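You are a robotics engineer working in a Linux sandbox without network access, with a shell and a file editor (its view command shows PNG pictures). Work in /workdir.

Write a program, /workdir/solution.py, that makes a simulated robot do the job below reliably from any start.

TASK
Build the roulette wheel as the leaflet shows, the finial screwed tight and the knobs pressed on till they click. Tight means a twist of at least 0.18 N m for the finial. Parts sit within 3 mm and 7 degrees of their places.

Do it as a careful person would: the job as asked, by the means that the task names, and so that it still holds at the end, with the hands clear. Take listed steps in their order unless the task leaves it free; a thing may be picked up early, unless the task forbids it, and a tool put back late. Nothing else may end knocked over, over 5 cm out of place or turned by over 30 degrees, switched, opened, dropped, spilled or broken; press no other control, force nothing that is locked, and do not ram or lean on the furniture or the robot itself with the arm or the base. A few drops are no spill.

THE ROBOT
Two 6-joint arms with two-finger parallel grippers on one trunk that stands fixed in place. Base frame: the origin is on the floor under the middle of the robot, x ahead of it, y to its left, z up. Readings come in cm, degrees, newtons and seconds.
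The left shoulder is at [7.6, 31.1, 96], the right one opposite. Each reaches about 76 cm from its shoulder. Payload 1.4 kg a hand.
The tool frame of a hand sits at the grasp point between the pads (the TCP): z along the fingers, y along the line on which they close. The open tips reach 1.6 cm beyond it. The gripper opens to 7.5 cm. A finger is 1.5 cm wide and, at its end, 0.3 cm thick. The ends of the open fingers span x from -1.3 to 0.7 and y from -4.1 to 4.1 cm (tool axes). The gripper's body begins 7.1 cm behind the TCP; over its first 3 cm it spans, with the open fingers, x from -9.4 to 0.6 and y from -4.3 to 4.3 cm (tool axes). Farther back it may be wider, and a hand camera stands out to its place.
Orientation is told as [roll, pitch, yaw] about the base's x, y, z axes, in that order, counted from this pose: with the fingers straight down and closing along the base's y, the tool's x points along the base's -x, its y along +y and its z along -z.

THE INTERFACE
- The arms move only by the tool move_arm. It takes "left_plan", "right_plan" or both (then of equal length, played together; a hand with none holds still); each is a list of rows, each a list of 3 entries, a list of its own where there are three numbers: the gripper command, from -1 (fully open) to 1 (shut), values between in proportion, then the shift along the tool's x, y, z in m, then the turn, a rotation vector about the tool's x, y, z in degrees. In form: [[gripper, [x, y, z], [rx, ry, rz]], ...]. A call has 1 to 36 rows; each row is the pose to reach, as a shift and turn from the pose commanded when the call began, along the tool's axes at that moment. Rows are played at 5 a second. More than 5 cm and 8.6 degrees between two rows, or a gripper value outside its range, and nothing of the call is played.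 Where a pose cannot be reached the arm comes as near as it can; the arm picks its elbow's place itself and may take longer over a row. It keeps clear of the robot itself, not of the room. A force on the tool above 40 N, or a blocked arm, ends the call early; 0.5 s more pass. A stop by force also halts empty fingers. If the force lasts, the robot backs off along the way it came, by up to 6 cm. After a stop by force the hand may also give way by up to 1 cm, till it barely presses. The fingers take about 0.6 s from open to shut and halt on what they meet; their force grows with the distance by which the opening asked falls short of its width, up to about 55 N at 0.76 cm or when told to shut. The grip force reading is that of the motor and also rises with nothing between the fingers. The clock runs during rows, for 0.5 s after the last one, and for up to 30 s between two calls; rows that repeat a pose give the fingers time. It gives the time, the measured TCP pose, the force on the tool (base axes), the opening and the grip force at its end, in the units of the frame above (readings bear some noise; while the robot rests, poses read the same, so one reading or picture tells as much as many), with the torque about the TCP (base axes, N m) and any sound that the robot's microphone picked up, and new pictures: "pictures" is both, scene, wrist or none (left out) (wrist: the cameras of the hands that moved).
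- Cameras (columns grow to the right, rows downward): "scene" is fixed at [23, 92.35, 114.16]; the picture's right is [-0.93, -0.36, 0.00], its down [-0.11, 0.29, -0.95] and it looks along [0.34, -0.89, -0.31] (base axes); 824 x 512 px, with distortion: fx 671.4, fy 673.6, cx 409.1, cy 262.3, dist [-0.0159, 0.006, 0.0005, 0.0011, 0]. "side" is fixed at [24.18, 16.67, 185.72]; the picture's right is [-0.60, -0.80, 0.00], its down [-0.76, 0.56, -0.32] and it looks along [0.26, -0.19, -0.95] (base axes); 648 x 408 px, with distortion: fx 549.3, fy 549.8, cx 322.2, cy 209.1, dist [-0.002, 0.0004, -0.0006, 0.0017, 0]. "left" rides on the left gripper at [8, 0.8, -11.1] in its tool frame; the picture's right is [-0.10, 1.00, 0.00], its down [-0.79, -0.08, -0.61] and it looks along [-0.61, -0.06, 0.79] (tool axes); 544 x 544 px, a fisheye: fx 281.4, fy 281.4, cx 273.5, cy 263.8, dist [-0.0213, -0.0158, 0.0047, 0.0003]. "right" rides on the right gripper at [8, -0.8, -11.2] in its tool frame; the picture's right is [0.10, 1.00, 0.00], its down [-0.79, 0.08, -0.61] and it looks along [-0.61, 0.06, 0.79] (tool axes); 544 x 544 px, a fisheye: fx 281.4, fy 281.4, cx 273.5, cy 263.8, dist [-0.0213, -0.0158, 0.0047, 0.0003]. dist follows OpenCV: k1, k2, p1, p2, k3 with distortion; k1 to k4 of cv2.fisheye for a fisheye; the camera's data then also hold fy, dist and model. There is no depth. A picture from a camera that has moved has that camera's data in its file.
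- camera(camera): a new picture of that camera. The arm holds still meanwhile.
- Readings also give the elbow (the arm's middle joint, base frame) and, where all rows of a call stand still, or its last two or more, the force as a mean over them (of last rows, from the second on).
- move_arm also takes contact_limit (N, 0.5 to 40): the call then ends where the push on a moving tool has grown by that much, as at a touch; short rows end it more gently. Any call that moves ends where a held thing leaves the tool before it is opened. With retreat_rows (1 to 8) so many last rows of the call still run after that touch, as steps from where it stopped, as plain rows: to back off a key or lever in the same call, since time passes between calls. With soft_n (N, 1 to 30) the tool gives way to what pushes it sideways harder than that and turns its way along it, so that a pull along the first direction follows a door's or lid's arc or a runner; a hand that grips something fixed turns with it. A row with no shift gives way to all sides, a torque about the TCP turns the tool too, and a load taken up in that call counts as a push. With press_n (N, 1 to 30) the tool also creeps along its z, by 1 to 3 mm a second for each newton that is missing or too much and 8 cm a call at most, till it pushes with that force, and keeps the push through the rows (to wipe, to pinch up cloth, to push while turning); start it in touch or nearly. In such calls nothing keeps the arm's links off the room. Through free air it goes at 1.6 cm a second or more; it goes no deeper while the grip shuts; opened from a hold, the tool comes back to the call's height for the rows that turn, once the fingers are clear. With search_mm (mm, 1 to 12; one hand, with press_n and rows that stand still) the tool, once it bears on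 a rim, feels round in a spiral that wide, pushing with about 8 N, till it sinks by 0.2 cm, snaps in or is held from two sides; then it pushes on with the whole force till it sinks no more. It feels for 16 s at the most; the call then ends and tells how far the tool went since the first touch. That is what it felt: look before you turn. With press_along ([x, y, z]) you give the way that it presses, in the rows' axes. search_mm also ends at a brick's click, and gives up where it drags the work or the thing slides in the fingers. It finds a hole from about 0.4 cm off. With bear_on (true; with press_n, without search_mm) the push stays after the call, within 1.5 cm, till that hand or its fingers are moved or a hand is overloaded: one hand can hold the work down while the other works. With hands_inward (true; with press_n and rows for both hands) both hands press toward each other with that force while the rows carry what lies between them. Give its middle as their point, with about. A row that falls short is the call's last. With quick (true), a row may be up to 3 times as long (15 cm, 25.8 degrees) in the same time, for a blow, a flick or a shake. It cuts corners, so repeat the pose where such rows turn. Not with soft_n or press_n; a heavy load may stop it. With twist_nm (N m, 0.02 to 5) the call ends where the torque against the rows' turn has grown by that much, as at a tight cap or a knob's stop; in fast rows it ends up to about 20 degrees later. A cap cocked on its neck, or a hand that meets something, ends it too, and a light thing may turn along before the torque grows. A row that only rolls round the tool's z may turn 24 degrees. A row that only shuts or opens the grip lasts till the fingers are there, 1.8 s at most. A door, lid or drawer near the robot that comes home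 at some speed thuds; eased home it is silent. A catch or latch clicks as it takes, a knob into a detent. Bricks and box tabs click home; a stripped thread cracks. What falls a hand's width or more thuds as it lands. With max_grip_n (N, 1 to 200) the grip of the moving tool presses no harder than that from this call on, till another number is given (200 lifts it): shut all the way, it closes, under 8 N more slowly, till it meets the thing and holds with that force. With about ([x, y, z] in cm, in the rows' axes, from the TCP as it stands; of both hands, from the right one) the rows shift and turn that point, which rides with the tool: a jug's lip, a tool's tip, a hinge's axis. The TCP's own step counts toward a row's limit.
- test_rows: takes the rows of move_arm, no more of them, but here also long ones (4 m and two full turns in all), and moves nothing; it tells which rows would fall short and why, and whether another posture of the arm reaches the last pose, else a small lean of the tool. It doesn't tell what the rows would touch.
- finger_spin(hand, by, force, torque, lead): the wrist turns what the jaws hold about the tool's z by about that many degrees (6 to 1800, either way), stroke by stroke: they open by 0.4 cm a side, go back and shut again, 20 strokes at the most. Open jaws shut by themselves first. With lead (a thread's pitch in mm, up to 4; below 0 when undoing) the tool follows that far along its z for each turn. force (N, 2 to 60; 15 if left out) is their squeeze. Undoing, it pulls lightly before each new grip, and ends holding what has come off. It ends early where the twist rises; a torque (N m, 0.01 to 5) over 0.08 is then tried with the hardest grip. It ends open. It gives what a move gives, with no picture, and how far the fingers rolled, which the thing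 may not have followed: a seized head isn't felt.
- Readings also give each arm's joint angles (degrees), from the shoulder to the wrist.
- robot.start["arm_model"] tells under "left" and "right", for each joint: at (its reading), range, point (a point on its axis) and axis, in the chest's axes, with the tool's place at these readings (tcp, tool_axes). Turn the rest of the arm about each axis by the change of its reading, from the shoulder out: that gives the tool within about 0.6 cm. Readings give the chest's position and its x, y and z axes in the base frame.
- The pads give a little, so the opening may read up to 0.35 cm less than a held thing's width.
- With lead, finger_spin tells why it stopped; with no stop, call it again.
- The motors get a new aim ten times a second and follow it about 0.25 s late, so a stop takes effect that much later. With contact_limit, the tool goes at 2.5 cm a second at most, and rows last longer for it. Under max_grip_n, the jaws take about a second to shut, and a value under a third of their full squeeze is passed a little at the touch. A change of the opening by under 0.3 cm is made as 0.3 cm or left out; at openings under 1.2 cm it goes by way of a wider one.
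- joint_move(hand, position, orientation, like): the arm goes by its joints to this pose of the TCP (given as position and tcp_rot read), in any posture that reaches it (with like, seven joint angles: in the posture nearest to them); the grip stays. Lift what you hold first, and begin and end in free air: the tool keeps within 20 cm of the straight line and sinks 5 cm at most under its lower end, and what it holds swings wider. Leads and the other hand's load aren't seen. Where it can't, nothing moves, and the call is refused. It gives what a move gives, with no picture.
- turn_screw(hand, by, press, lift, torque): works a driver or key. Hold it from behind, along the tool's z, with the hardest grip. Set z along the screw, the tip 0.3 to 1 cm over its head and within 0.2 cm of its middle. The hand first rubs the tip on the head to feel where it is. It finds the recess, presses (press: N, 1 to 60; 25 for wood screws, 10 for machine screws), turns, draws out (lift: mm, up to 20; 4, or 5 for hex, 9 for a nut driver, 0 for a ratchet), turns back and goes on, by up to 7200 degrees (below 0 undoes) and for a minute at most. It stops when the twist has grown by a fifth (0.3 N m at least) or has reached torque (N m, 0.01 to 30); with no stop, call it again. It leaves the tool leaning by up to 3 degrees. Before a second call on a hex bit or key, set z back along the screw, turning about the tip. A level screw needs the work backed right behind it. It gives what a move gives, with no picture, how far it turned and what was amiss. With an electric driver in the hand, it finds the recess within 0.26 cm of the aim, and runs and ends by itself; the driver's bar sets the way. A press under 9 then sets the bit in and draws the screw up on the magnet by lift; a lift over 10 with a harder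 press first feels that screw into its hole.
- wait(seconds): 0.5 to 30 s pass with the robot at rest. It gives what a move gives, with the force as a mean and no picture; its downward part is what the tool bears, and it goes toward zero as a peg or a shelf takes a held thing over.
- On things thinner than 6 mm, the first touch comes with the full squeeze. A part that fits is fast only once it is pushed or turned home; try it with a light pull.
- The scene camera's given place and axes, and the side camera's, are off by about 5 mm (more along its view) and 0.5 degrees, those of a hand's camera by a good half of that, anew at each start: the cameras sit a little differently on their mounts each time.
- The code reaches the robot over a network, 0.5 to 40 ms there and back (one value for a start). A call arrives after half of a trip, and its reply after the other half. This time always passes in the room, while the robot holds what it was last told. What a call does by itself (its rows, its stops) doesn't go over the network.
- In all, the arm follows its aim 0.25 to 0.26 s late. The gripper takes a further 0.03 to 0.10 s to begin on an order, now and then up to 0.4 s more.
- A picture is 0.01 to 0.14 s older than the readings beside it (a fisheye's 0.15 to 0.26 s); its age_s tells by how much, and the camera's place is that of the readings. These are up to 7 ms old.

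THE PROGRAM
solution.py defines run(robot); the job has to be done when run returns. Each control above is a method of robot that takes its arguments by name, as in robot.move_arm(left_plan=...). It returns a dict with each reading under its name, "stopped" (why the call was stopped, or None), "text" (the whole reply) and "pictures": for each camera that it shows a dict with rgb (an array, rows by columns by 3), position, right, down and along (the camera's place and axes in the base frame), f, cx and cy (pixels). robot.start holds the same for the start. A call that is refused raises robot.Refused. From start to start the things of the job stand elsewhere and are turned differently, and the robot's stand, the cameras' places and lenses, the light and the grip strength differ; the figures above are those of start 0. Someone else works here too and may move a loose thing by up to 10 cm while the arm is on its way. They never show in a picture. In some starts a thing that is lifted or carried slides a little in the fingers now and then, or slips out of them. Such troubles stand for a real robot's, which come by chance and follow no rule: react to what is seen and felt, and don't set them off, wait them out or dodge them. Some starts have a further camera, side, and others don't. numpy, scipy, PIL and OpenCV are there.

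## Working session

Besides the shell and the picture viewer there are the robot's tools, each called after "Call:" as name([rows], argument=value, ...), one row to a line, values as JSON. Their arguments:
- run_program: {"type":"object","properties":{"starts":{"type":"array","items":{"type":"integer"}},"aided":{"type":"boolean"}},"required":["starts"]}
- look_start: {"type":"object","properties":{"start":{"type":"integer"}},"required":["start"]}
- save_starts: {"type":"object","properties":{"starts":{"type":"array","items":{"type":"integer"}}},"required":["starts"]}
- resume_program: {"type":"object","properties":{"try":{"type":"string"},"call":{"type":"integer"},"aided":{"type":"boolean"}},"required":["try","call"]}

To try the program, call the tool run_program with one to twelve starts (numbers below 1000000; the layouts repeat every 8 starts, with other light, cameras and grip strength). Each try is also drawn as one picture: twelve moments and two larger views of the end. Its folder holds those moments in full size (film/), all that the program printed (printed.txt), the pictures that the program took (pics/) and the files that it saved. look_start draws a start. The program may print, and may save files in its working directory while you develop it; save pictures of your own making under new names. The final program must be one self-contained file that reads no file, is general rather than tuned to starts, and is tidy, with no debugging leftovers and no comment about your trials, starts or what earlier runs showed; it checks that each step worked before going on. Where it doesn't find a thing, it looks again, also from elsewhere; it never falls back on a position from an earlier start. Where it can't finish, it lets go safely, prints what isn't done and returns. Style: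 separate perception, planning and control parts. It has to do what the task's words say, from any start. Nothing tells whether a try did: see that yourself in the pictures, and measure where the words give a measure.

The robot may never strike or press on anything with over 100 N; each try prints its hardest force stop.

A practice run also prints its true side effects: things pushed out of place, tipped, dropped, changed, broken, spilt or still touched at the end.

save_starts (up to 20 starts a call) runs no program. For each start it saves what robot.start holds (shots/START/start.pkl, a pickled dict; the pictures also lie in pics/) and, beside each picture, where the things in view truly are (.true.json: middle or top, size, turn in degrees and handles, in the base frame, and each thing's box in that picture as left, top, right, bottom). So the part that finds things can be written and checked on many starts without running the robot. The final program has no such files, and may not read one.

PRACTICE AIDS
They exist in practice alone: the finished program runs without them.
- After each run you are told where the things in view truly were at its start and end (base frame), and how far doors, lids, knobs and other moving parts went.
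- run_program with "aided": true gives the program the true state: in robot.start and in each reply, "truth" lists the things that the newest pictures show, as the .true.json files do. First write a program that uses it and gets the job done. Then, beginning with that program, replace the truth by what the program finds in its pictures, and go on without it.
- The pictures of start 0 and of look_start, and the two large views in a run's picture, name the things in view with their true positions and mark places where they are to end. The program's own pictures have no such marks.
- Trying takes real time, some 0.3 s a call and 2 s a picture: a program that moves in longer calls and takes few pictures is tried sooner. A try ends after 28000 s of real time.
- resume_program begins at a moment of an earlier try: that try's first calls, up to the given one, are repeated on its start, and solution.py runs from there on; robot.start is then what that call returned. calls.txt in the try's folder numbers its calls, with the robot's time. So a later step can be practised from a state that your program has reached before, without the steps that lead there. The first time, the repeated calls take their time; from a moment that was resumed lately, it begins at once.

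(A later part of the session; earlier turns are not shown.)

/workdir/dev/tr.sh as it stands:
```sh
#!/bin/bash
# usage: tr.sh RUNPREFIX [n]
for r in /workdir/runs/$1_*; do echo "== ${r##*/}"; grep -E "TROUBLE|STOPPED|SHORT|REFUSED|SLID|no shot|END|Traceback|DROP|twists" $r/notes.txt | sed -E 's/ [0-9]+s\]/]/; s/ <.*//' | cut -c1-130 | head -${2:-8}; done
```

Call:
run_program(starts=[240,241,242,243,244,245,246,247])

```text
start 240: the program ran to its end; ended at 1677 s after 762 calls; force stops 0; side effects: none; picture: runs/058_start240/film.png
truly, at the start (base frame, cm): roulette bowl middle [59.9, 4.3, 76.8], turned -91.0 degrees; ball bearing middle [49.1, 28.5, 74.5], turned -85.0 degrees; roulette rotor middle [67.3, -22.5, 79.0], turned -92.0 degrees; turret middle [42.5, 28.5, 75.7], turned -119.0 degrees; handle cross middle [65.0, 27.5, 74.7], turned -45.0 degrees; ball deflector middle [48.8, -19.2, 76.0], turned -89.0 degrees; ball deflector middle [48.9, -23.8, 76.0], turned -89.0 degrees; ball deflector middle [48.9, -28.4, 76.0], turned -89.0 degrees; ball deflector middle [49.0, -33.0, 76.0], turned -89.0 degrees; ball deflector middle [53.8, -19.2, 76.0], turned -89.0 degrees; ball deflector middle [53.9, -23.8, 76.0], turned -89.0 degrees; ball deflector middle [53.9, -28.4, 76.0], turned -89.0 degrees; ball deflector middle [54.0, -33.0, 76.0], turned -89.0 degrees; finial middle [46.6, 34.2, 75.7], turned -92.0 degrees; handle knob middle [55.1, 36.3, 74.9], turned -79.0 degrees; handle knob middle [56.8, 44.1, 74.9], turned -95.0 degrees
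truly, at the end (base frame, cm): roulette bowl middle [51.1, 6.9, 76.8], turned 16.0 degrees; ball bearing middle [51.1, 6.9, 75.5], turned 135.0 degrees; roulette rotor middle [51.1, 6.9, 81.0], turned -102.0 degrees; turret middle [51.2, 6.9, 82.1], turned 174.0 degrees; handle cross middle [51.2, 6.9, 84.5], turned -116.0 degrees; ball deflector middle [61.8, 10.0, 78.0], turned -73.0 degrees; ball deflector middle [60.9, 1.6, 78.0], turned -28.0 degrees; ball deflector middle [41.3, 12.3, 78.0], turned 152.0 degrees; ball deflector middle [40.4, 3.8, 78.0], turned 107.0 degrees; ball deflector middle [54.2, -3.7, 78.0], turned 16.0 degrees; ball deflector middle [56.5, 16.7, 78.0], turned -118.0 degrees; ball deflector middle [48.0, 17.7, 78.0], turned 16.0 degrees; ball deflector middle [45.7, -2.8, 78.0], turned 61.0 degrees; finial middle [51.1, 6.9, 86.7], turned 174.0 degrees; handle knob middle [55.3, 4.9, 85.3], turned 18.0 degrees; handle knob middle [53.2, 11.1, 85.3], turned 119.0 degrees
The wheel is built.

start 241: the program ran to its end; ended at 5013 s after 2146 calls; force stops 0; side effects: none; picture: runs/058_start241/film.png
truly, at the start (base frame, cm): roulette bowl middle [47.4, 4.2, 76.8], turned -45.0 degrees; ball bearing middle [17.7, 12.0, 74.5], turned -66.0 degrees; roulette rotor middle [71.6, -11.0, 79.0], turned -41.0 degrees; turret middle [27.6, 14.7, 75.7], turned -43.0 degrees; handle cross middle [33.5, 22.9, 74.7], turned -23.0 degrees; ball deflector middle [53.6, -22.8, 76.0], turned -48.0 degrees; ball deflector middle [56.7, -26.2, 76.0], turned -48.0 degrees; ball deflector middle [59.8, -29.6, 76.0], turned -48.0 degrees; ball deflector middle [62.8, -33.0, 76.0], turned -48.0 degrees; ball deflector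 middle [57.3, -19.4, 76.0], turned -48.0 degrees; ball deflector middle [60.4, -22.9, 76.0], turned -48.0 degrees; ball deflector middle [63.5, -26.3, 76.0], turned -48.0 degrees; ball deflector middle [66.6, -29.7, 76.0], turned -48.0 degrees; finial middle [23.7, 7.0, 75.7], turned -18.0 degrees; handle knob middle [17.4, 20.2, 74.9], turned -43.0 degrees; handle knob middle [20.9, 18.1, 74.9], turned -16.0 degrees
truly, at the end (base frame, cm): roulette bowl middle [42.4, -3.8, 76.8], turned 9.0 degrees; ball bearing middle [42.4, -3.8, 75.5], turned 142.0 degrees; roulette rotor middle [42.4, -3.8, 81.0], turned 16.0 degrees; turret middle [42.3, -3.8, 82.1], turned -35.0 degrees; handle cross middle [42.4, -3.8, 84.5], turned -53.0 degrees; ball deflector middle [44.2, -14.8, 78.0], turned 9.0 degrees; ball deflector middle [53.5, -2.1, 78.0], turned 99.0 degrees; ball deflector middle [33.4, 2.8, 78.0], turned 144.0 degrees; ball deflector middle [49.0, 5.2, 78.0], turned 54.0 degrees; ball deflector middle [51.5, -10.4, 78.0], turned 144.0 degrees; ball deflector middle [35.9, -12.9, 78.0], turned 54.0 degrees; ball deflector middle [31.5, -5.6, 78.0], turned 99.0 degrees; ball deflector middle [40.7, 7.2, 78.0], turned 9.0 degrees; finial middle [42.4, -3.8, 86.7], turned -61.0 degrees; handle knob middle [39.6, -0.1, 85.3], turned 175.0 degrees; handle knob middle [13.1, 15.4, 74.9], turned -13.0 degrees
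Stopped, as the knob is nowhere to be seen. Not done: knob.

start 242: the program ran to its end; ended at 1408 s after 667 calls; force stops 0; side effects: none; picture: runs/058_start242/film.png
truly, at the start (base frame, cm): roulette bowl middle [34.1, -30.6, 76.8], turned -91.0 degrees; ball bearing middle [17.6, -7.5, 74.5], turned -86.0 degrees; roulette rotor middle [42.3, -59.8, 79.0], turned -89.0 degrees; turret middle [28.1, -7.8, 75.7], turned -94.0 degrees; handle cross middle [43.6, -6.9, 74.7], turned -18.0 degrees; ball deflector middle [22.8, -51.2, 76.0], turned -100.0 degrees; ball deflector middle [22.0, -55.7, 76.0], turned -100.0 degrees; ball deflector middle [21.2, -60.3, 76.0], turned -100.0 degrees; ball deflector middle [20.4, -64.8, 76.0], turned -100.0 degrees; ball deflector middle [27.7, -52.1, 76.0], turned -100.0 degrees; ball deflector middle [26.9, -56.6, 76.0], turned -100.0 degrees; ball deflector middle [26.1, -61.2, 76.0], turned -100.0 degrees; ball deflector middle [25.3, -65.7, 76.0], turned -100.0 degrees; finial middle [18.2, 0.9, 75.7], turned -86.0 degrees; handle knob middle [26.8, -12.2, 74.9], turned -75.0 degrees; handle knob middle [40.9, 8.2, 74.9], turned -94.0 degrees
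truly, at the end (base frame, cm): roulette bowl middle [34.1, -30.6, 76.8], turned -91.0 degrees; roulette rotor middle [34.2, -30.6, 81.0], turned 84.0 degrees; turret middle [34.1, -30.6, 82.1], turned -4.0 degrees; handle cross middle [34.1, -30.6, 84.5], turned 84.0 degrees; ball deflector middle [41.8, -38.7, 78.0], turned -46.0 degrees; ball deflector middle [26.4, -22.6, 78.0], turned -45.0 degrees; ball deflector middle [45.3, -30.9, 78.0], turned -92.0 degrees; ball deflector middle [23.0, -30.4, 78.0], turned 89.0 degrees; ball deflector middle [34.3, -19.5, 78.0], turned -1.0 degrees; ball deflector middle [33.9, -41.8, 78.0], turned -1.0 degrees; ball deflector middle [42.2, -22.9, 78.0], turned 44.0 degrees; ball deflector middle [26.1, -38.3, 78.0], turned 44.0 degrees; finial middle [34.2, -30.6, 86.7], turned 33.0 degrees; handle knob middle [38.7, -31.1, 85.3], turned -132.0 degrees; handle knob middle [34.6, -26.1, 85.3], turned -134.0 degrees; handle knob middle [29.5, -30.2, 85.3], turned -122.0 degrees
The wheel is built.

start 243: the program ran to its end; ended at 1470 s after 697 calls; force stops 0; side effects: none; picture: runs/058_start243/film.png
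truly, at the start (base frame, cm): roulette bowl middle [33.0, -30.8, 76.8], turned -89.0 degrees; ball bearing middle [22.3, -5.6, 74.5], turned -118.0 degrees; roulette rotor middle [42.9, -61.1, 79.0], turned -94.0 degrees; turret middle [29.3, -6.4, 75.7], turned -73.0 degrees; handle cross middle [42.5, -4.9, 74.7], turned -10.0 degrees; ball deflector middle [20.3, -52.5, 76.0], turned -84.0 degrees; ball deflector middle [20.8, -57.1, 76.0], turned -84.0 degrees; ball deflector middle [21.2, -61.7, 76.0], turned -84.0 degrees; ball deflector middle [21.7, -66.3, 76.0], turned -84.0 degrees; ball deflector middle [25.3, -52.0, 76.0], turned -84.0 degrees; ball deflector middle [25.7, -56.6, 76.0], turned -84.0 degrees; ball deflector middle [26.2, -61.2, 76.0], turned -84.0 degrees; ball deflector middle [26.6, -65.8, 76.0], turned -84.0 degrees; finial middle [21.7, 2.2, 75.7], turned -79.0 degrees; handle knob middle [33.5, -3.7, 74.9], turned -86.0 degrees; handle knob middle [40.5, 9.4, 74.9], turned -102.0 degrees
truly, at the end (base frame, cm): roulette bowl middle [33.2, -30.1, 76.8], turned -131.0 degrees; ball bearing middle [33.2, -30.1, 75.5], turned -25.0 degrees; roulette rotor middle [33.2, -30.1, 81.0], turned 99.0 degrees; turret middle [33.2, -30.1, 82.1], turned 35.0 degrees; handle cross middle [33.1, -30.1, 84.5], turned 105.0 degrees; ball deflector middle [34.0, -41.2, 78.0], turned -86.0 degrees; ball deflector middle [32.5, -18.9, 78.0], turned -85.0 degrees; ball deflector middle [22.1, -30.8, 78.0], turned 4.0 degrees; ball deflector middle [41.6, -37.4, 78.0], turned -131.0 degrees; ball deflector middle [24.8, -22.7, 78.0], turned 49.0 degrees; ball deflector middle [40.5, -21.7, 78.0], turned -41.0 degrees; ball deflector middle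 [25.8, -38.4, 78.0], turned -41.0 degrees; ball deflector middle [44.3, -29.3, 78.0], turned 4.0 degrees; finial middle [33.2, -30.1, 86.7], turned 19.0 degrees; handle knob middle [28.7, -31.3, 85.3], turned -132.0 degrees; handle knob middle [34.4, -34.5, 85.3], turned -157.0 degrees
The wheel is built.

start 244: the program ran to its end; ended at 1874 s after 819 calls; force stops 0; side effects: none; picture: runs/058_start244/film.png
truly, at the start (base frame, cm): roulette bowl middle [45.7, 2.4, 76.8], turned -46.0 degrees; ball bearing middle [22.5, 9.0, 74.5], turned -54.0 degrees; roulette rotor middle [72.7, -15.3, 79.0], turned -39.0 degrees; turret middle [26.4, 15.0, 75.7], turned -63.0 degrees; handle cross middle [33.6, 23.0, 74.7], turned 0.0 degrees; ball deflector middle [50.3, -26.1, 76.0], turned -41.0 degrees; ball deflector middle [53.8, -29.1, 76.0], turned -41.0 degrees; ball deflector middle [57.3, -32.1, 76.0], turned -41.0 degrees; ball deflector middle [60.7, -35.1, 76.0], turned -41.0 degrees; ball deflector middle [53.6, -22.3, 76.0], turned -41.0 degrees; ball deflector middle [57.0, -25.3, 76.0], turned -41.0 degrees; ball deflector middle [60.5, -28.3, 76.0], turned -41.0 degrees; ball deflector middle [64.0, -31.3, 76.0], turned -41.0 degrees; finial middle [18.4, 5.9, 75.7], turned -54.0 degrees; handle knob middle [18.1, 15.0, 74.9], turned -52.0 degrees; handle knob middle [24.1, 35.5, 74.9], turned -17.0 degrees
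truly, at the end (base frame, cm): roulette bowl middle [42.3, -3.8, 76.8], turned 9.0 degrees; ball bearing middle [42.4, -3.8, 75.5], turned -151.0 degrees; roulette rotor middle [42.4, -3.7, 81.0], turned 114.0 degrees; turret middle [42.3, -3.7, 82.1], turned 34.0 degrees; handle cross middle [42.3, -3.8, 84.5], turned 37.0 degrees; ball deflector middle [51.4, -10.3, 78.0], turned 144.0 degrees; ball deflector middle [44.1, -14.7, 78.0], turned 9.0 degrees; ball deflector middle [33.3, 2.8, 78.0], turned 144.0 degrees; ball deflector middle [48.9, 5.3, 78.0], turned 54.0 degrees; ball deflector middle [35.8, -12.8, 78.0], turned 55.0 degrees; ball deflector middle [53.3, -2.0, 78.0], turned 99.0 degrees; ball deflector middle [31.3, -5.6, 78.0], turned 99.0 degrees; ball deflector middle [40.6, 7.3, 78.0], turned 8.0 degrees; finial middle [42.4, -3.7, 86.7], turned 117.0 degrees; handle knob middle [38.6, -6.5, 85.3], turned -60.0 degrees; handle knob middle [46.0, -1.0, 85.3], turned 143.0 degrees
The wheel is built.

start 245: the program ran to its end; ended at 2699 s after 1147 calls; force stops 0; side effects: none; picture: runs/058_start245/film.png
truly, at the start (base frame, cm): roulette bowl middle [32.8, -30.3, 76.8], turned -91.0 degrees; ball bearing middle [24.6, -5.4, 74.5], turned -119.0 degrees; roulette rotor middle [43.0, -58.8, 79.0], turned -90.0 degrees; turret middle [29.2, -11.8, 75.7], turned -83.0 degrees; handle cross middle [45.7, -6.5, 74.7], turned -51.0 degrees; ball deflector middle [24.5, -50.3, 76.0], turned -104.0 degrees; ball deflector middle [23.3, -54.7, 76.0], turned -104.0 degrees; ball deflector middle [22.2, -59.2, 76.0], turned -104.0 degrees; ball deflector middle [21.0, -63.6, 76.0], turned -104.0 degrees; ball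 deflector middle [29.3, -51.5, 76.0], turned -104.0 degrees; ball deflector middle [28.2, -56.0, 76.0], turned -104.0 degrees; ball deflector middle [27.0, -60.4, 76.0], turned -104.0 degrees; ball deflector middle [25.9, -64.9, 76.0], turned -104.0 degrees; finial middle [19.9, -11.7, 75.7], turned -106.0 degrees; handle knob middle [30.9, -2.9, 74.9], turned -66.0 degrees; handle knob middle [17.0, -5.1, 74.9], turned -126.0 degrees
truly, at the end (base frame, cm): roulette bowl middle [32.5, -28.2, 76.8], turned -145.0 degrees; ball bearing middle [32.6, -28.3, 75.5], turned -118.0 degrees; roulette rotor middle [32.5, -28.3, 81.0], turned 76.0 degrees; turret middle [32.5, -28.4, 82.1], turned 6.0 degrees; handle cross middle [32.4, -28.3, 84.5], turned 80.0 degrees; ball deflector middle [23.4, -34.6, 78.0], turned -56.0 degrees; ball deflector middle [43.5, -30.2, 78.0], turned -10.0 degrees; ball deflector middle [34.5, -17.3, 78.0], turned -100.0 degrees; ball deflector middle [38.9, -37.4, 78.0], turned 34.0 degrees; ball deflector middle [26.2, -19.1, 78.0], turned 35.0 degrees; ball deflector middle [41.7, -21.9, 78.0], turned -55.0 degrees; ball deflector middle [30.5, -39.2, 78.0], turned -100.0 degrees; ball deflector middle [21.5, -26.2, 78.0], turned -10.0 degrees; finial middle [32.5, -28.3, 86.7], turned -7.0 degrees; handle knob middle [27.9, -27.5, 85.3], turned -144.0 degrees; handle knob middle [33.3, -23.8, 85.3], turned -78.0 degrees
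The wheel is built.

start 246: the program ran to its end; ended at 1805 s after 798 calls; force stops 0; side effects: none; picture: runs/058_start246/film.png
truly, at the start (base frame, cm): roulette bowl middle [47.5, 4.5, 76.8], turned -43.0 degrees; ball bearing middle [22.4, 11.8, 74.5], turned -20.0 degrees; roulette rotor middle [71.6, -14.8, 79.0], turned -51.0 degrees; turret middle [27.0, 14.7, 75.7], turned -44.0 degrees; handle cross middle [34.8, 28.4, 74.7], turned 2.0 degrees; ball deflector middle [51.2, -22.8, 76.0], turned -54.0 degrees; ball deflector middle [53.9, -26.5, 76.0], turned -54.0 degrees; ball deflector middle [56.7, -30.2, 76.0], turned -54.0 degrees; ball deflector middle [59.4, -33.9, 76.0], turned -54.0 degrees; ball deflector middle [55.2, -19.9, 76.0], turned -54.0 degrees; ball deflector middle [58.0, -23.6, 76.0], turned -54.0 degrees; ball deflector middle [60.7, -27.3, 76.0], turned -54.0 degrees; ball deflector middle [63.4, -31.0, 76.0], turned -54.0 degrees; finial middle [20.5, 2.8, 75.7], turned -9.0 degrees; handle knob middle [18.2, 20.9, 74.9], turned -31.0 degrees; handle knob middle [19.8, 16.8, 74.9], turned -56.0 degrees
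truly, at the end (base frame, cm): roulette bowl middle [44.1, -4.4, 76.8], turned 10.0 degrees; ball bearing middle [44.0, -4.4, 75.5], turned -124.0 degrees; roulette rotor middle [44.0, -4.4, 81.0], turned 80.0 degrees; turret middle [43.9, -4.4, 82.1], turned 48.0 degrees; handle cross middle [43.9, -4.4, 84.5], turned 125.0 degrees; ball deflector middle [33.1, -6.3, 78.0], turned 100.0 degrees; ball deflector middle [45.9, -15.4, 78.0], turned 9.0 degrees; ball deflector middle [55.0, -2.6, 78.0], turned 100.0 degrees; ball deflector middle [35.0, 2.0, 78.0], turned 144.0 degrees; ball deflector middle [53.2, -10.8, 78.0], turned 145.0 degrees; ball deflector middle [37.6, -13.5, 78.0], turned 55.0 degrees; ball deflector middle [42.2, 6.5, 78.0], turned 10.0 degrees; ball deflector middle [50.5, 4.7, 78.0], turned 55.0 degrees; finial middle [44.0, -4.4, 86.7], turned 15.0 degrees; handle knob middle [46.6, -8.2, 85.3], turned -30.0 degrees; handle knob middle [40.2, -7.0, 85.3], turned -7.0 degrees
The wheel is built.

start 247: the program ran to its end; ended at 1539 s after 712 calls; force stops 0; side effects: none; picture: runs/058_start247/film.png
truly, at the start (base frame, cm): roulette bowl middle [33.8, -30.9, 76.8], turned -92.0 degrees; ball bearing middle [18.9, -9.2, 74.5], turned -76.0 degrees; roulette rotor middle [43.0, -59.0, 79.0], turned -83.0 degrees; turret middle [29.5, -7.8, 75.7], turned -116.0 degrees; handle cross middle [40.0, -7.5, 74.7], turned -45.0 degrees; ball deflector middle [19.8, -52.5, 76.0], turned -80.0 degrees; ball deflector middle [20.6, -57.0, 76.0], turned -80.0 degrees; ball deflector middle [21.4, -61.5, 76.0], turned -80.0 degrees; ball deflector middle [22.2, -66.0, 76.0], turned -80.0 degrees; ball deflector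 middle [24.8, -51.6, 76.0], turned -80.0 degrees; ball deflector middle [25.6, -56.1, 76.0], turned -80.0 degrees; ball deflector middle [26.4, -60.7, 76.0], turned -80.0 degrees; ball deflector middle [27.1, -65.2, 76.0], turned -80.0 degrees; finial middle [18.4, -1.0, 75.7], turned -115.0 degrees; handle knob middle [26.7, -3.2, 74.9], turned -78.0 degrees; handle knob middle [32.1, 7.7, 74.9], turned -60.0 degrees
truly, at the end (base frame, cm): roulette bowl middle [33.8, -30.9, 76.8], turned -92.0 degrees; ball bearing middle [33.8, -30.9, 75.5], turned 82.0 degrees; roulette rotor middle [33.8, -30.9, 81.0], turned 117.0 degrees; turret middle [33.7, -30.9, 82.1], turned 0.0 degrees; handle cross middle [33.7, -30.9, 84.5], turned 113.0 degrees; ball deflector middle [34.2, -19.7, 78.0], turned -2.0 degrees; ball deflector middle [26.2, -22.7, 78.0], turned -46.0 degrees; ball deflector middle [22.7, -30.5, 78.0], turned -92.0 degrees; ball deflector middle [45.0, -31.2, 78.0], turned 88.0 degrees; ball deflector middle [33.5, -42.0, 78.0], turned -2.0 degrees; ball deflector middle [41.5, -39.0, 78.0], turned -47.0 degrees; ball deflector middle [41.9, -23.2, 78.0], turned 43.0 degrees; ball deflector middle [25.7, -38.5, 78.0], turned 42.0 degrees; finial middle [33.8, -30.9, 86.7], turned 18.0 degrees; handle knob middle [37.9, -29.0, 85.3], turned -142.0 degrees; handle knob middle [35.5, -35.1, 85.3], turned -128.0 degrees
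The wheel is built.
```

```bash
cd /workdir; dev/tr.sh 058 14
```

```text
== 058_start240
[586] twists 0.06 [0.   0.02 0.08 0.14 0.1  0.15 0.22 0.23 0.33 0.33]
[762] END
== 058_start241
[563] twists 0.06 [0.   0.06 0.1  0.15 0.17 0.2  0.27 0.3  0.34]
[640] TROUBLE the knob is not where it was look:2584
[846] TROUBLE the knob is nowhere to be seen search_table:2562
[861] TROUBLE the knob is not where it was look:2584
[1120] TROUBLE the knob is nowhere to be seen search_table:2562
[1272] TROUBLE the knob is nowhere to be seen search_table:2562
[1359] TROUBLE the knob is where no arm can take it from make_room:3035
[1592] TROUBLE the knob is nowhere to be seen search_table:2562
[1742] TROUBLE the knob is nowhere to be seen search_table:2562
[1849] TROUBLE the knob is where no arm can take it from make_room:3035
[1922] TROUBLE the knob is where no arm can take it from make_room:3035
[2145] TROUBLE the knob is nowhere to be seen search_table:2562
[2146] END
== 058_start242
[521] twists 0.06 [0.   0.02 0.05 0.15 0.13 0.19 0.2  0.17 0.2  0.25 0.28]
[536] twists 0.06 [0.   0.19 0.24 0.31 0.28 0.26 0.24 0.24 0.16 0.25 0.29]
[667] END
== 058_start243
[267] TROUBLE the bearing is not where it was look:2584
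[562] twists 0.04 [0.   0.06 0.12 0.1  0.16 0.21 0.17 0.22 0.21 0.24 0.27]
[570] twists 0.04 [0.   0.28 0.3  0.32]
[697] END
== 058_start244
[379] TROUBLE the cross is not where it was look:2584
[613] twists 0.04 [0.   0.06 0.14 0.11 0.15 0.23 0.22 0.23 0.25 0.3  0.3 ]
[621] twists 0.04 [0.   0.25 0.34 0.4 ]
[819] END
== 058_start245
[514] SHORT left hand out of reach, approached as far as the arm can: row 3 (row 3: the arm would meet the robot's body; short by 
[514] TROUBLE the left arm was stopped: out of reach play:2327
[536] SHORT left hand out of reach, approached as far as the arm can: row 4 (row 4: the arm would meet the robot's body; short by 
[536] TROUBLE the left arm was stopped: out of reach play:2327
[698] SHORT left hand out of reach, approached as far as the arm can: row 1 (row 1: the arm would meet the robot's body; short by 
[698] TROUBLE the left arm was stopped: out of reach play:2327
[732] twists 0.07 [0.   0.08 0.06 0.12 0.11 0.18 0.15 0.22 0.24 0.27 0.32]
[744] twists 0.07 [0.   0.19 0.21 0.15 0.25 0.27 0.32 0.29]
[780] SHORT right hand out of reach, approached as far as the arm can: row 3 (row 3: the arm would meet the robot's body; short by
[780] TROUBLE the right arm was stopped: out of reach play:2327
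[819] TROUBLE a knob does not click on click_on:2739
[858] TROUBLE a knob does not click on click_on:2739
[974] TROUBLE the knob is not where it was take:2625
[994] SHORT right hand out of reach, approached as far as the arm can: row 6 (row 6: the arm would meet the robot's body; short by
== 058_start246
[320] STOPPED move_arm stopped in row 5 (right hand): the held thing left the tool; the commanded pose is now the measured one
[320] TROUBLE the rotor slipped out of the fingers play:2325
[602] twists 0.05 [0.   0.07 0.09 0.12 0.17 0.21 0.18 0.24 0.32 0.4 ]
[798] END
== 058_start247
[522] twists 0.06 [0.   0.06 0.09 0.09 0.17 0.14 0.21 0.18 0.18 0.18 0.17]
[525] SHORT right hand out of reach, approached as far as the arm can: row 4 (row 4: the arm would meet the other arm; short by 0.
[526] SHORT left hand out of reach, approached as far as the arm can: row 1 (row 1: the arm would meet the other arm; short by 1.4
[526] TROUBLE the left arm was stopped: out of reach play:2327
[530] SHORT left hand out of reach, approached as far as the arm can: row 4 (row 4: the arm would meet the other arm; short by 0.7
[566] twists 0.06 [0.   0.12 0.15 0.17 0.27 0.24 0.29 0.34]
[712] END
```

View /workdir/runs/058_start241/film.png

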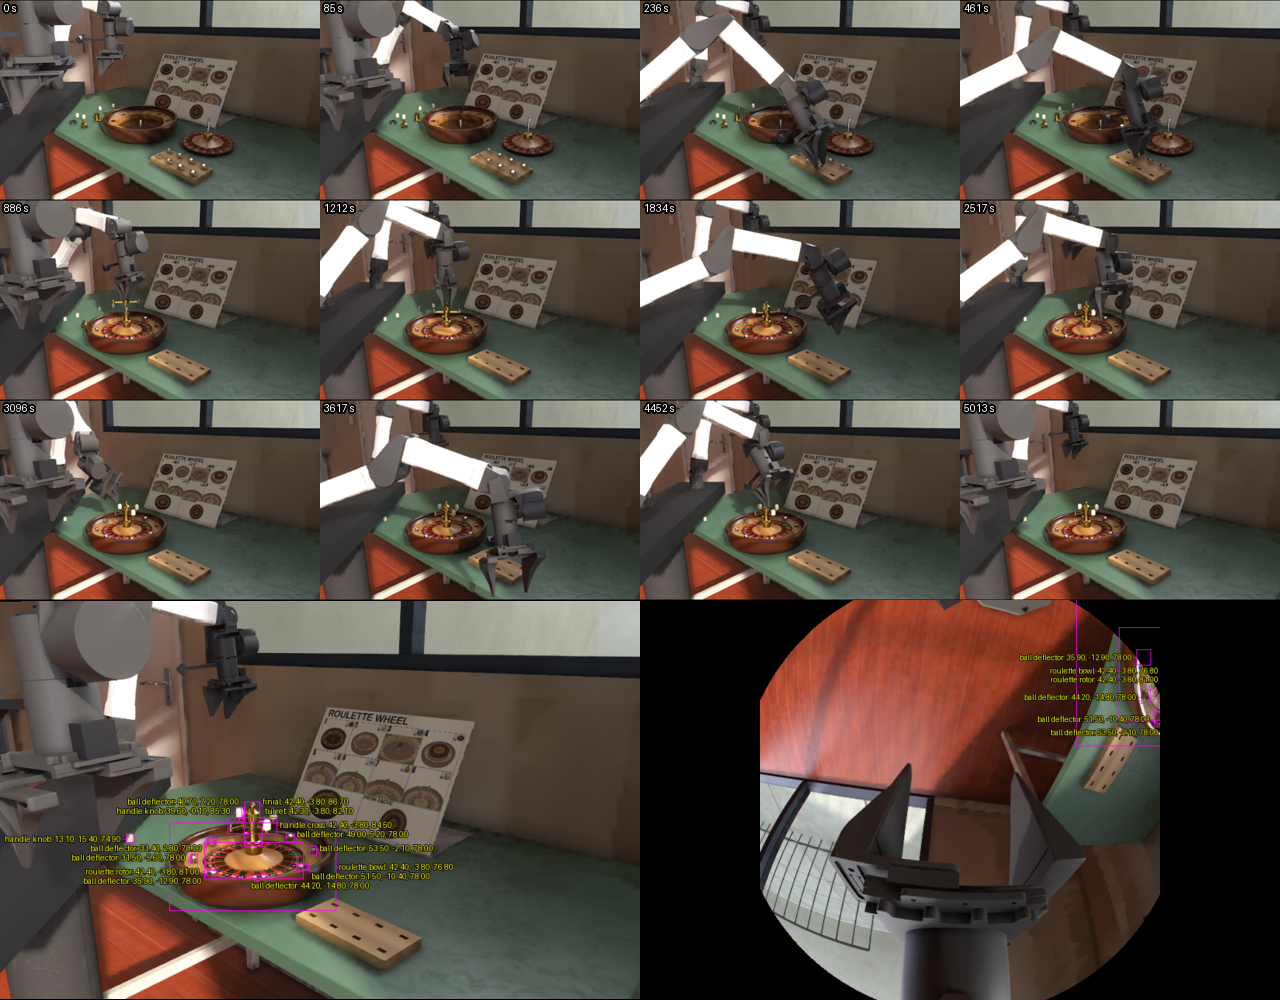

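```bash
cd /workdir; grep -E "stock|TROUBLE|PLAN knob|stray|marks" runs/058_start241/notes.txt | cut -c1-230 | head -70
```

```text
[33 77s] stock [('rot', 70.5, -10.6), ('tra', 59.3, -25.8), ('cro', 32.7, 23.0), ('scr', 67.3, 26.0), ('tur', 26.8, 14.9), ('fin', 22.9, 7.2), ('bea', 16.8, 12.2), ('kno', 20.0, 18.4), ('kno', 31.3, 35.2), ('kno', 16.5, 20.4), ('k
[71 163s] stock [('rot', 70.7, -10.5), ('tra', 59.6, -25.8), ('cro', 32.8, 22.9), ('scr', 69.1, 25.5), ('tur', 26.9, 14.7), ('fin', 23.0, 7.0), ('bea', 17.1, 12.1), ('kno', 20.2, 18.2), ('kno', 16.8, 20.2), ('kno', 31.4, 35.1), ('
[575 904s] PLAN knob left 1.1 lean 5 yaws 11 -40 [31.38 35.1 ] [40.98  0.81 84.8 ]
[609 956s] PLAN knob left 1.9 lean 5 yaws 46 -48 [25.42 30.49] [37.31 -4.44 84.91]
[637 999s] PLAN knob left 5.5 lean -20 yaws -25 45 [20.22 18.18] [26.   10.   74.49]
[640 1002s] TROUBLE the knob is not where it was look:2584 <approach:2605 <take:2617 <attempt:2994 <fetch:2988
[657 1018s] marks [[36.97, 5.18, 78.22, 0.76], [30.72, 5.43, 80.22, 0.48], [36.97, 9.93, 80.22, 0.47], [28.22, 1.18, 80.22, 0.2], [15.72, 23.43, 74.49, 0.2]]
[657 1020s] stray knob [30.72  5.43 80.22] 3 0.70 [30.91  5.99 81.09] 85.59 [0.66 0.65 0.61 0.62 0.7  0.67 0.68 0.7 ]
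[666 1030s] stray knob [30.34  5.37 80.22] 4 0.66 [30.38  5.83 80.86] 3.00 [0.66 0.63 0.66 0.66 0.69 0.59 0.64 0.59]
[666 1031s] stray knob [36.97  9.93 80.22] 3 0.68 [38.75 10.45 81.58] 91.80 [0.69 0.68 0.65 0.65 0.68 0.73 0.71 0.68]
[675 1043s] stray knob [37.91 10.35 80.22] 4 0.71 [37.14  9.44 80.99] 93.29 [0.64 0.67 0.63 0.65 0.68 0.71 0.67 0.79]
[675 1044s] stray knob [28.22  1.18 80.22] 2 0.73 [27.6   0.51 80.17] 2.81 [0.69 0.73 0.61 0.62 0.69 0.71 0.67 0.73]
[684 1057s] stray knob [27.6   0.51 80.22] 4 0.61 [28.88  1.34 80.94] 86.14 [0.58 0.55 0.6  0.57 0.51 0.63 0.53 0.61]
[684 1057s] stray knob [15.72 23.43 74.49] 2 0.58 [16.71 22.34 75.19] 86.36 [0.48 0.46 0.52 0.51 0.58 0.36 0.47 0.28]
[693 1073s] stray knob [36.97  5.18 78.22] 3 0.72 [36.27  3.91 79.15] 86.73 [0.66 0.66 0.69 0.67 0.65 0.7  0.71 0.72]
[724 1103s] stock [('tra', 58.8, -25.9), ('scr', 69.2, 25.2), ('kno', 16.8, 20.4)]
[745 1124s] marks [[46.6, -4.72, 78.29, 0.48], [32.6, 6.53, 80.09, 0.47], [38.1, 9.53, 79.99, 0.47], [35.35, 8.53, 80.19, 0.45], [51.6, -13.72, 79.89, 0.41]]
[745 1125s] stray knob [46.6  -4.72 78.29] 3 0.82 [46.96 -4.91 78.35] 87.50 [0.65 0.67 0.66 0.67 0.82 0.75 0.79 0.77]
[754 1138s] stray knob [47.79 -5.11 78.29] 4 0.69 [48.03 -4.04 77.62] 1.58 [0.69 0.69 0.7  0.68 0.71 0.72 0.85 0.69]
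[754 1139s] stray knob [32.6   6.53 80.09] 3 0.73 [34.91  7.91 80.9 ] 92.24 [0.63 0.65 0.62 0.64 0.73 0.65 0.66 0.7 ]
[764 1153s] stray knob [34.17  7.49 80.09] 4 0.59 [33.01  7.69 79.57] 4.92 [0.57 0.49 0.59 0.6  0.75 0.6  0.76 0.58]
[764 1154s] stray knob [38.1   9.53 79.99] 4 0.77 [38.18  8.73 80.66] 91.03 [0.67 0.7  0.69 0.67 0.82 0.75 0.77 0.76]
[773 1167s] stray knob [39.01  8.92 79.99] 4 0.70 [39.34  9.4  80.03] 94.53 [0.68 0.67 0.64 0.63 0.76 0.73 0.71 0.7 ]
[773 1169s] stray knob [35.35  8.53 80.19] 3 0.78 [35.61  7.67 81.15] 86.43 [0.66 0.65 0.65 0.61 0.77 0.73 0.78 0.7 ]
[782 1181s] stray knob [36.44  7.82 80.19] 4 0.00 [36.44  7.82 80.19] 0.00 [0.61 0.66 0.63 0.62 0.68 0.67 0.69 0.64]
[782 1182s] stray knob [ 51.6  -13.72  79.89] 4 0.76 [ 51.03 -12.55  80.7 ] 90.35 [0.51 0.53 0.52 0.52 0.76 0.75 0.51 0.72]
[792 1196s] stray knob [ 50.45 -13.17  79.89] 4 0.66 [ 49.84 -13.77  80.64] 90.00 [0.57 0.58 0.58 0.6  0.65 0.67 0.66 0.54]
[810 1213s] marks [[64.05, -29.14, 76.09, 0.49], [61.05, -25.89, 76.09, 0.43], [60.55, -31.89, 76.09, 0.42], [58.05, -22.64, 76.09, 0.36], [50.8, -11.89, 78.39, 0.36]]
[810 1214s] stray knob [ 64.05 -29.14  76.09] 4 0.46 [ 64.65 -29.74  76.84] 90.00 [0.38 0.37 0.39 0.39 0.46 0.42 0.42 0.43]
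[810 1215s] stray knob [ 61.05 -25.89  76.09] 4 0.39 [ 61.65 -26.49  76.84] 90.00 [0.33 0.33 0.34 0.34 0.39 0.35 0.32 0.34]
[810 1216s] stray knob [ 60.55 -31.89  76.09] 4 0.53 [ 60.58 -33.28  75.77] 6.25 [0.42 0.38 0.36 0.53 0.42 0.52 0.44 0.33]
[810 1217s] stray knob [ 58.05 -22.64  76.09] 4 0.38 [ 58.65 -23.24  76.84] 90.00 [0.35 0.36 0.34 0.36 0.32 0.38 0.33 0.35]
[810 1218s] stray knob [ 50.8  -11.89  78.39] 2 0.75 [ 49.68 -11.45  79.01] 3.12 [0.66 0.7  0.7  0.75 0.69 0.74 0.75 0.71]
[819 1230s] stray knob [ 49.68 -11.45  78.39] 4 0.68 [ 49.97 -10.46  79.02] 84.36 [0.6  0.58 0.64 0.67 0.68 0.62 0.59 0.65]
[819 1231s] stray knob [ 54.55 -26.64  76.09] 4 0.53 [ 53.94 -26.04  76.84] 90.00 [0.46 0.48 0.46 0.46 0.5  0.53 0.49 0.45]
[819 1232s] stray knob [ 49.55 -15.39  79.99] 2 0.68 [ 50.6  -13.96  80.51] 77.37 [0.45 0.48 0.48 0.49 0.77 0.65 0.63 0.68]
[819 1233s] stray knob [ 55.05 -19.39  76.09] 4 0.71 [ 55.03 -17.25  76.43] 92.44 [0.52 0.48 0.38 0.38 0.71 0.5  0.43 0.36]
[828 1246s] stray knob [ 55.61 -17.87  76.09] 4 0.53 [ 55.04 -17.24  76.37] 92.43 [0.42 0.42 0.42 0.43 0.53 0.49 0.4  0.46]
[837 1258s] stray knob [ 51.8  -23.64  76.09] 4 0.52 [ 50.   -22.05  76.64] 89.96 [0.37 0.41 0.39 0.38 0.49 0.43 0.52 0.38]
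[846 1271s] stray knob [ 44.55 -17.89  80.19] 4 0.64 [ 43.05 -17.37  80.34] 1.54 [0.58 0.58 0.61 0.64 0.59 0.62 0.67 0.55]
[846 1271s] TROUBLE the knob is nowhere to be seen search_table:2562 <find:2551 <recover:3074 <build:2952
[854 1285s] PLAN knob left 9.3 lean -15 yaws 3 30 [16.82 20.35] [26.   10.   74.49]
[861 1296s] TROUBLE the knob is not where it was look:2584 <approach:2596 <take:2617 <attempt:2994 <fetch:2988
[875 1309s] marks [[16.78, 19.99, 74.49, 0.98], [30.53, 5.24, 80.27, 0.61]]
[875 1310s] stray knob [16.78 19.99 74.49] 3 0.98 [16.69 20.09 74.13] 2.50 [0.98 0.98 0.98 0.98 0.7  0.65 0.69 0.78]
[884 1320s] stray knob [16.69 20.09 74.49] 4 0.99 [16.75 20.21 74.38] 1.22 [0.99 0.99 0.99 0.99 0.74 0.66 0.7  0.59]
[888 1328s] PLAN knob left 9.7 lean -30 yaws 3 45 [16.75 20.21] [26.   10.   74.49]
[913 1359s] PLAN knob right 0.4 lean 5 yaws 63 31 [25.9   9.81] [42.51 -8.08 84.77]
[989 1463s] stock [('tra', 58.8, -25.9), ('scr', 67.4, 24.4)]
[1010 1487s] marks [[35.41, 8.41, 79.59, 0.59], [54.66, -18.34, 76.09, 0.48], [31.91, 5.16, 78.99, 0.47], [51.16, -13.84, 80.09, 0.43], [53.91, -10.09, 79.99, 0.42]]
[1010 1489s] stray knob [35.41  8.41 79.59] 4 0.77 [35.58  8.   79.77] 82.26 [0.71 0.72 0.63 0.72 0.72 0.68 0.77 0.71]
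[1020 1506s] stray knob [36.36  8.31 79.59] 4 0.75 [36.38  8.11 80.15] 96.20 [0.55 0.6  0.53 0.66 0.75 0.79 0.77 0.72]
[1020 1507s] stray knob [ 54.66 -18.34  76.09] 3 0.50 [ 55.92 -18.09  77.15] 88.55 [0.48 0.4  0.38 0.43 0.49 0.49 0.5  0.44]
[1020 1509s] stray knob [31.91  5.16 78.99] 4 0.74 [32.48  3.72 78.28] 2.09 [0.77 0.72 0.74 0.66 0.72 0.78 0.79 0.65]
[1029 1524s] stray knob [32.48  3.72 78.99] 4 0.65 [32.7   3.09 79.14] 97.58 [0.6  0.61 0.58 0.63 0.65 0.55 0.59 0.56]
[1029 1526s] stray knob [ 51.16 -13.84  80.09] 3 0.73 [ 50.75 -12.44  80.77] 88.72 [0.49 0.48 0.5  0.5  0.73 0.69 0.46 0.84]
[1039 1540s] stray knob [ 50.16 -13.06  80.09] 4 0.65 [ 50.3  -12.94  80.7 ] 90.74 [0.58 0.59 0.58 0.57 0.65 0.59 0.65 0.57]
[1039 1541s] stray knob [ 53.91 -10.09  79.99] 3 0.62 [52.02 -9.74 79.68] 2.59 [0.61 0.62 0.61 0.62 0.7  0.74 0.71 0.78]
[1039 1542s] stray knob [ 45.16 -17.09  80.09] 3 0.75 [ 45.63 -16.05  81.08] 90.47 [0.66 0.62 0.66 0.66 0.75 0.67 0.6  0.66]
[1048 1555s] stray knob [ 44.82 -16.29  80.09] 4 0.65 [ 44.17 -16.59  80.63] 98.23 [0.51 0.49 0.49 0.48 0.61 0.61 0.65 0.49]
[1048 1556s] stray knob [27.41 -6.84 80.19] 2 0.79 [29.49 -6.37 80.29] 88.73 [0.75 0.73 0.74 0.76 0.79 0.71 0.76 0.77]
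[1057 1571s] stray knob [28.68 -6.61 80.19] 4 0.62 [29.49 -6.35 80.32] 88.68 [0.61 0.6  0.57 0.61 0.62 0.73 0.57 0.57]
[1075 1591s] marks [[64.01, -28.92, 76.09, 0.52], [60.51, -31.92, 76.09, 0.43], [61.01, -25.67, 76.09, 0.42], [48.51, -31.42, 74.49, 0.38], [58.01, -22.67, 76.09, 0.37]]
[1075 1592s] stray knob [ 64.01 -28.92  76.09] 4 0.50 [ 64.11 -30.08  75.88] 3.60 [0.5  0.35 0.3  0.33 0.46 0.42 0.49 0.4 ]
[1075 1593s] stray knob [ 60.51 -31.92  76.09] 4 0.57 [ 60.75 -33.37  75.52] 10.59 [0.43 0.57 0.39 0.57 0.43 0.53 0.41 0.34]
[1075 1594s] stray knob [ 61.01 -25.67  76.09] 4 0.38 [ 61.75 -26.09  76.84] 90.00 [0.33 0.34 0.37 0.36 0.37 0.37 0.34 0.38]
[1075 1595s] stray knob [ 58.01 -22.67  76.09] 4 0.40 [ 58.01 -22.67  76.09] 0.00 [0.39 0.4  0.39 0.39 0.38 0.34 0.33 0.31]
[1075 1596s] stray knob [ 59.76 -42.92  74.49] 3 0.75 [ 60.56 -43.14  75.55] 91.63 [0.61 0.61 0.63 0.61 0.74 0.75 0.63 0.59]
[1084 1609s] stray knob [ 59.96 -43.74  74.49] 4 0.52 [ 59.25 -45.71  75.28] 89.93 [0.47 0.42 0.42 0.46 0.52 0.52 0.49 0.52]
[1084 1610s] stray knob [ 50.76 -11.92  78.49] 2 0.78 [ 49.87 -10.54  79.21] 85.82 [0.71 0.7  0.7  0.68 0.78 0.75 0.58 0.77]
```

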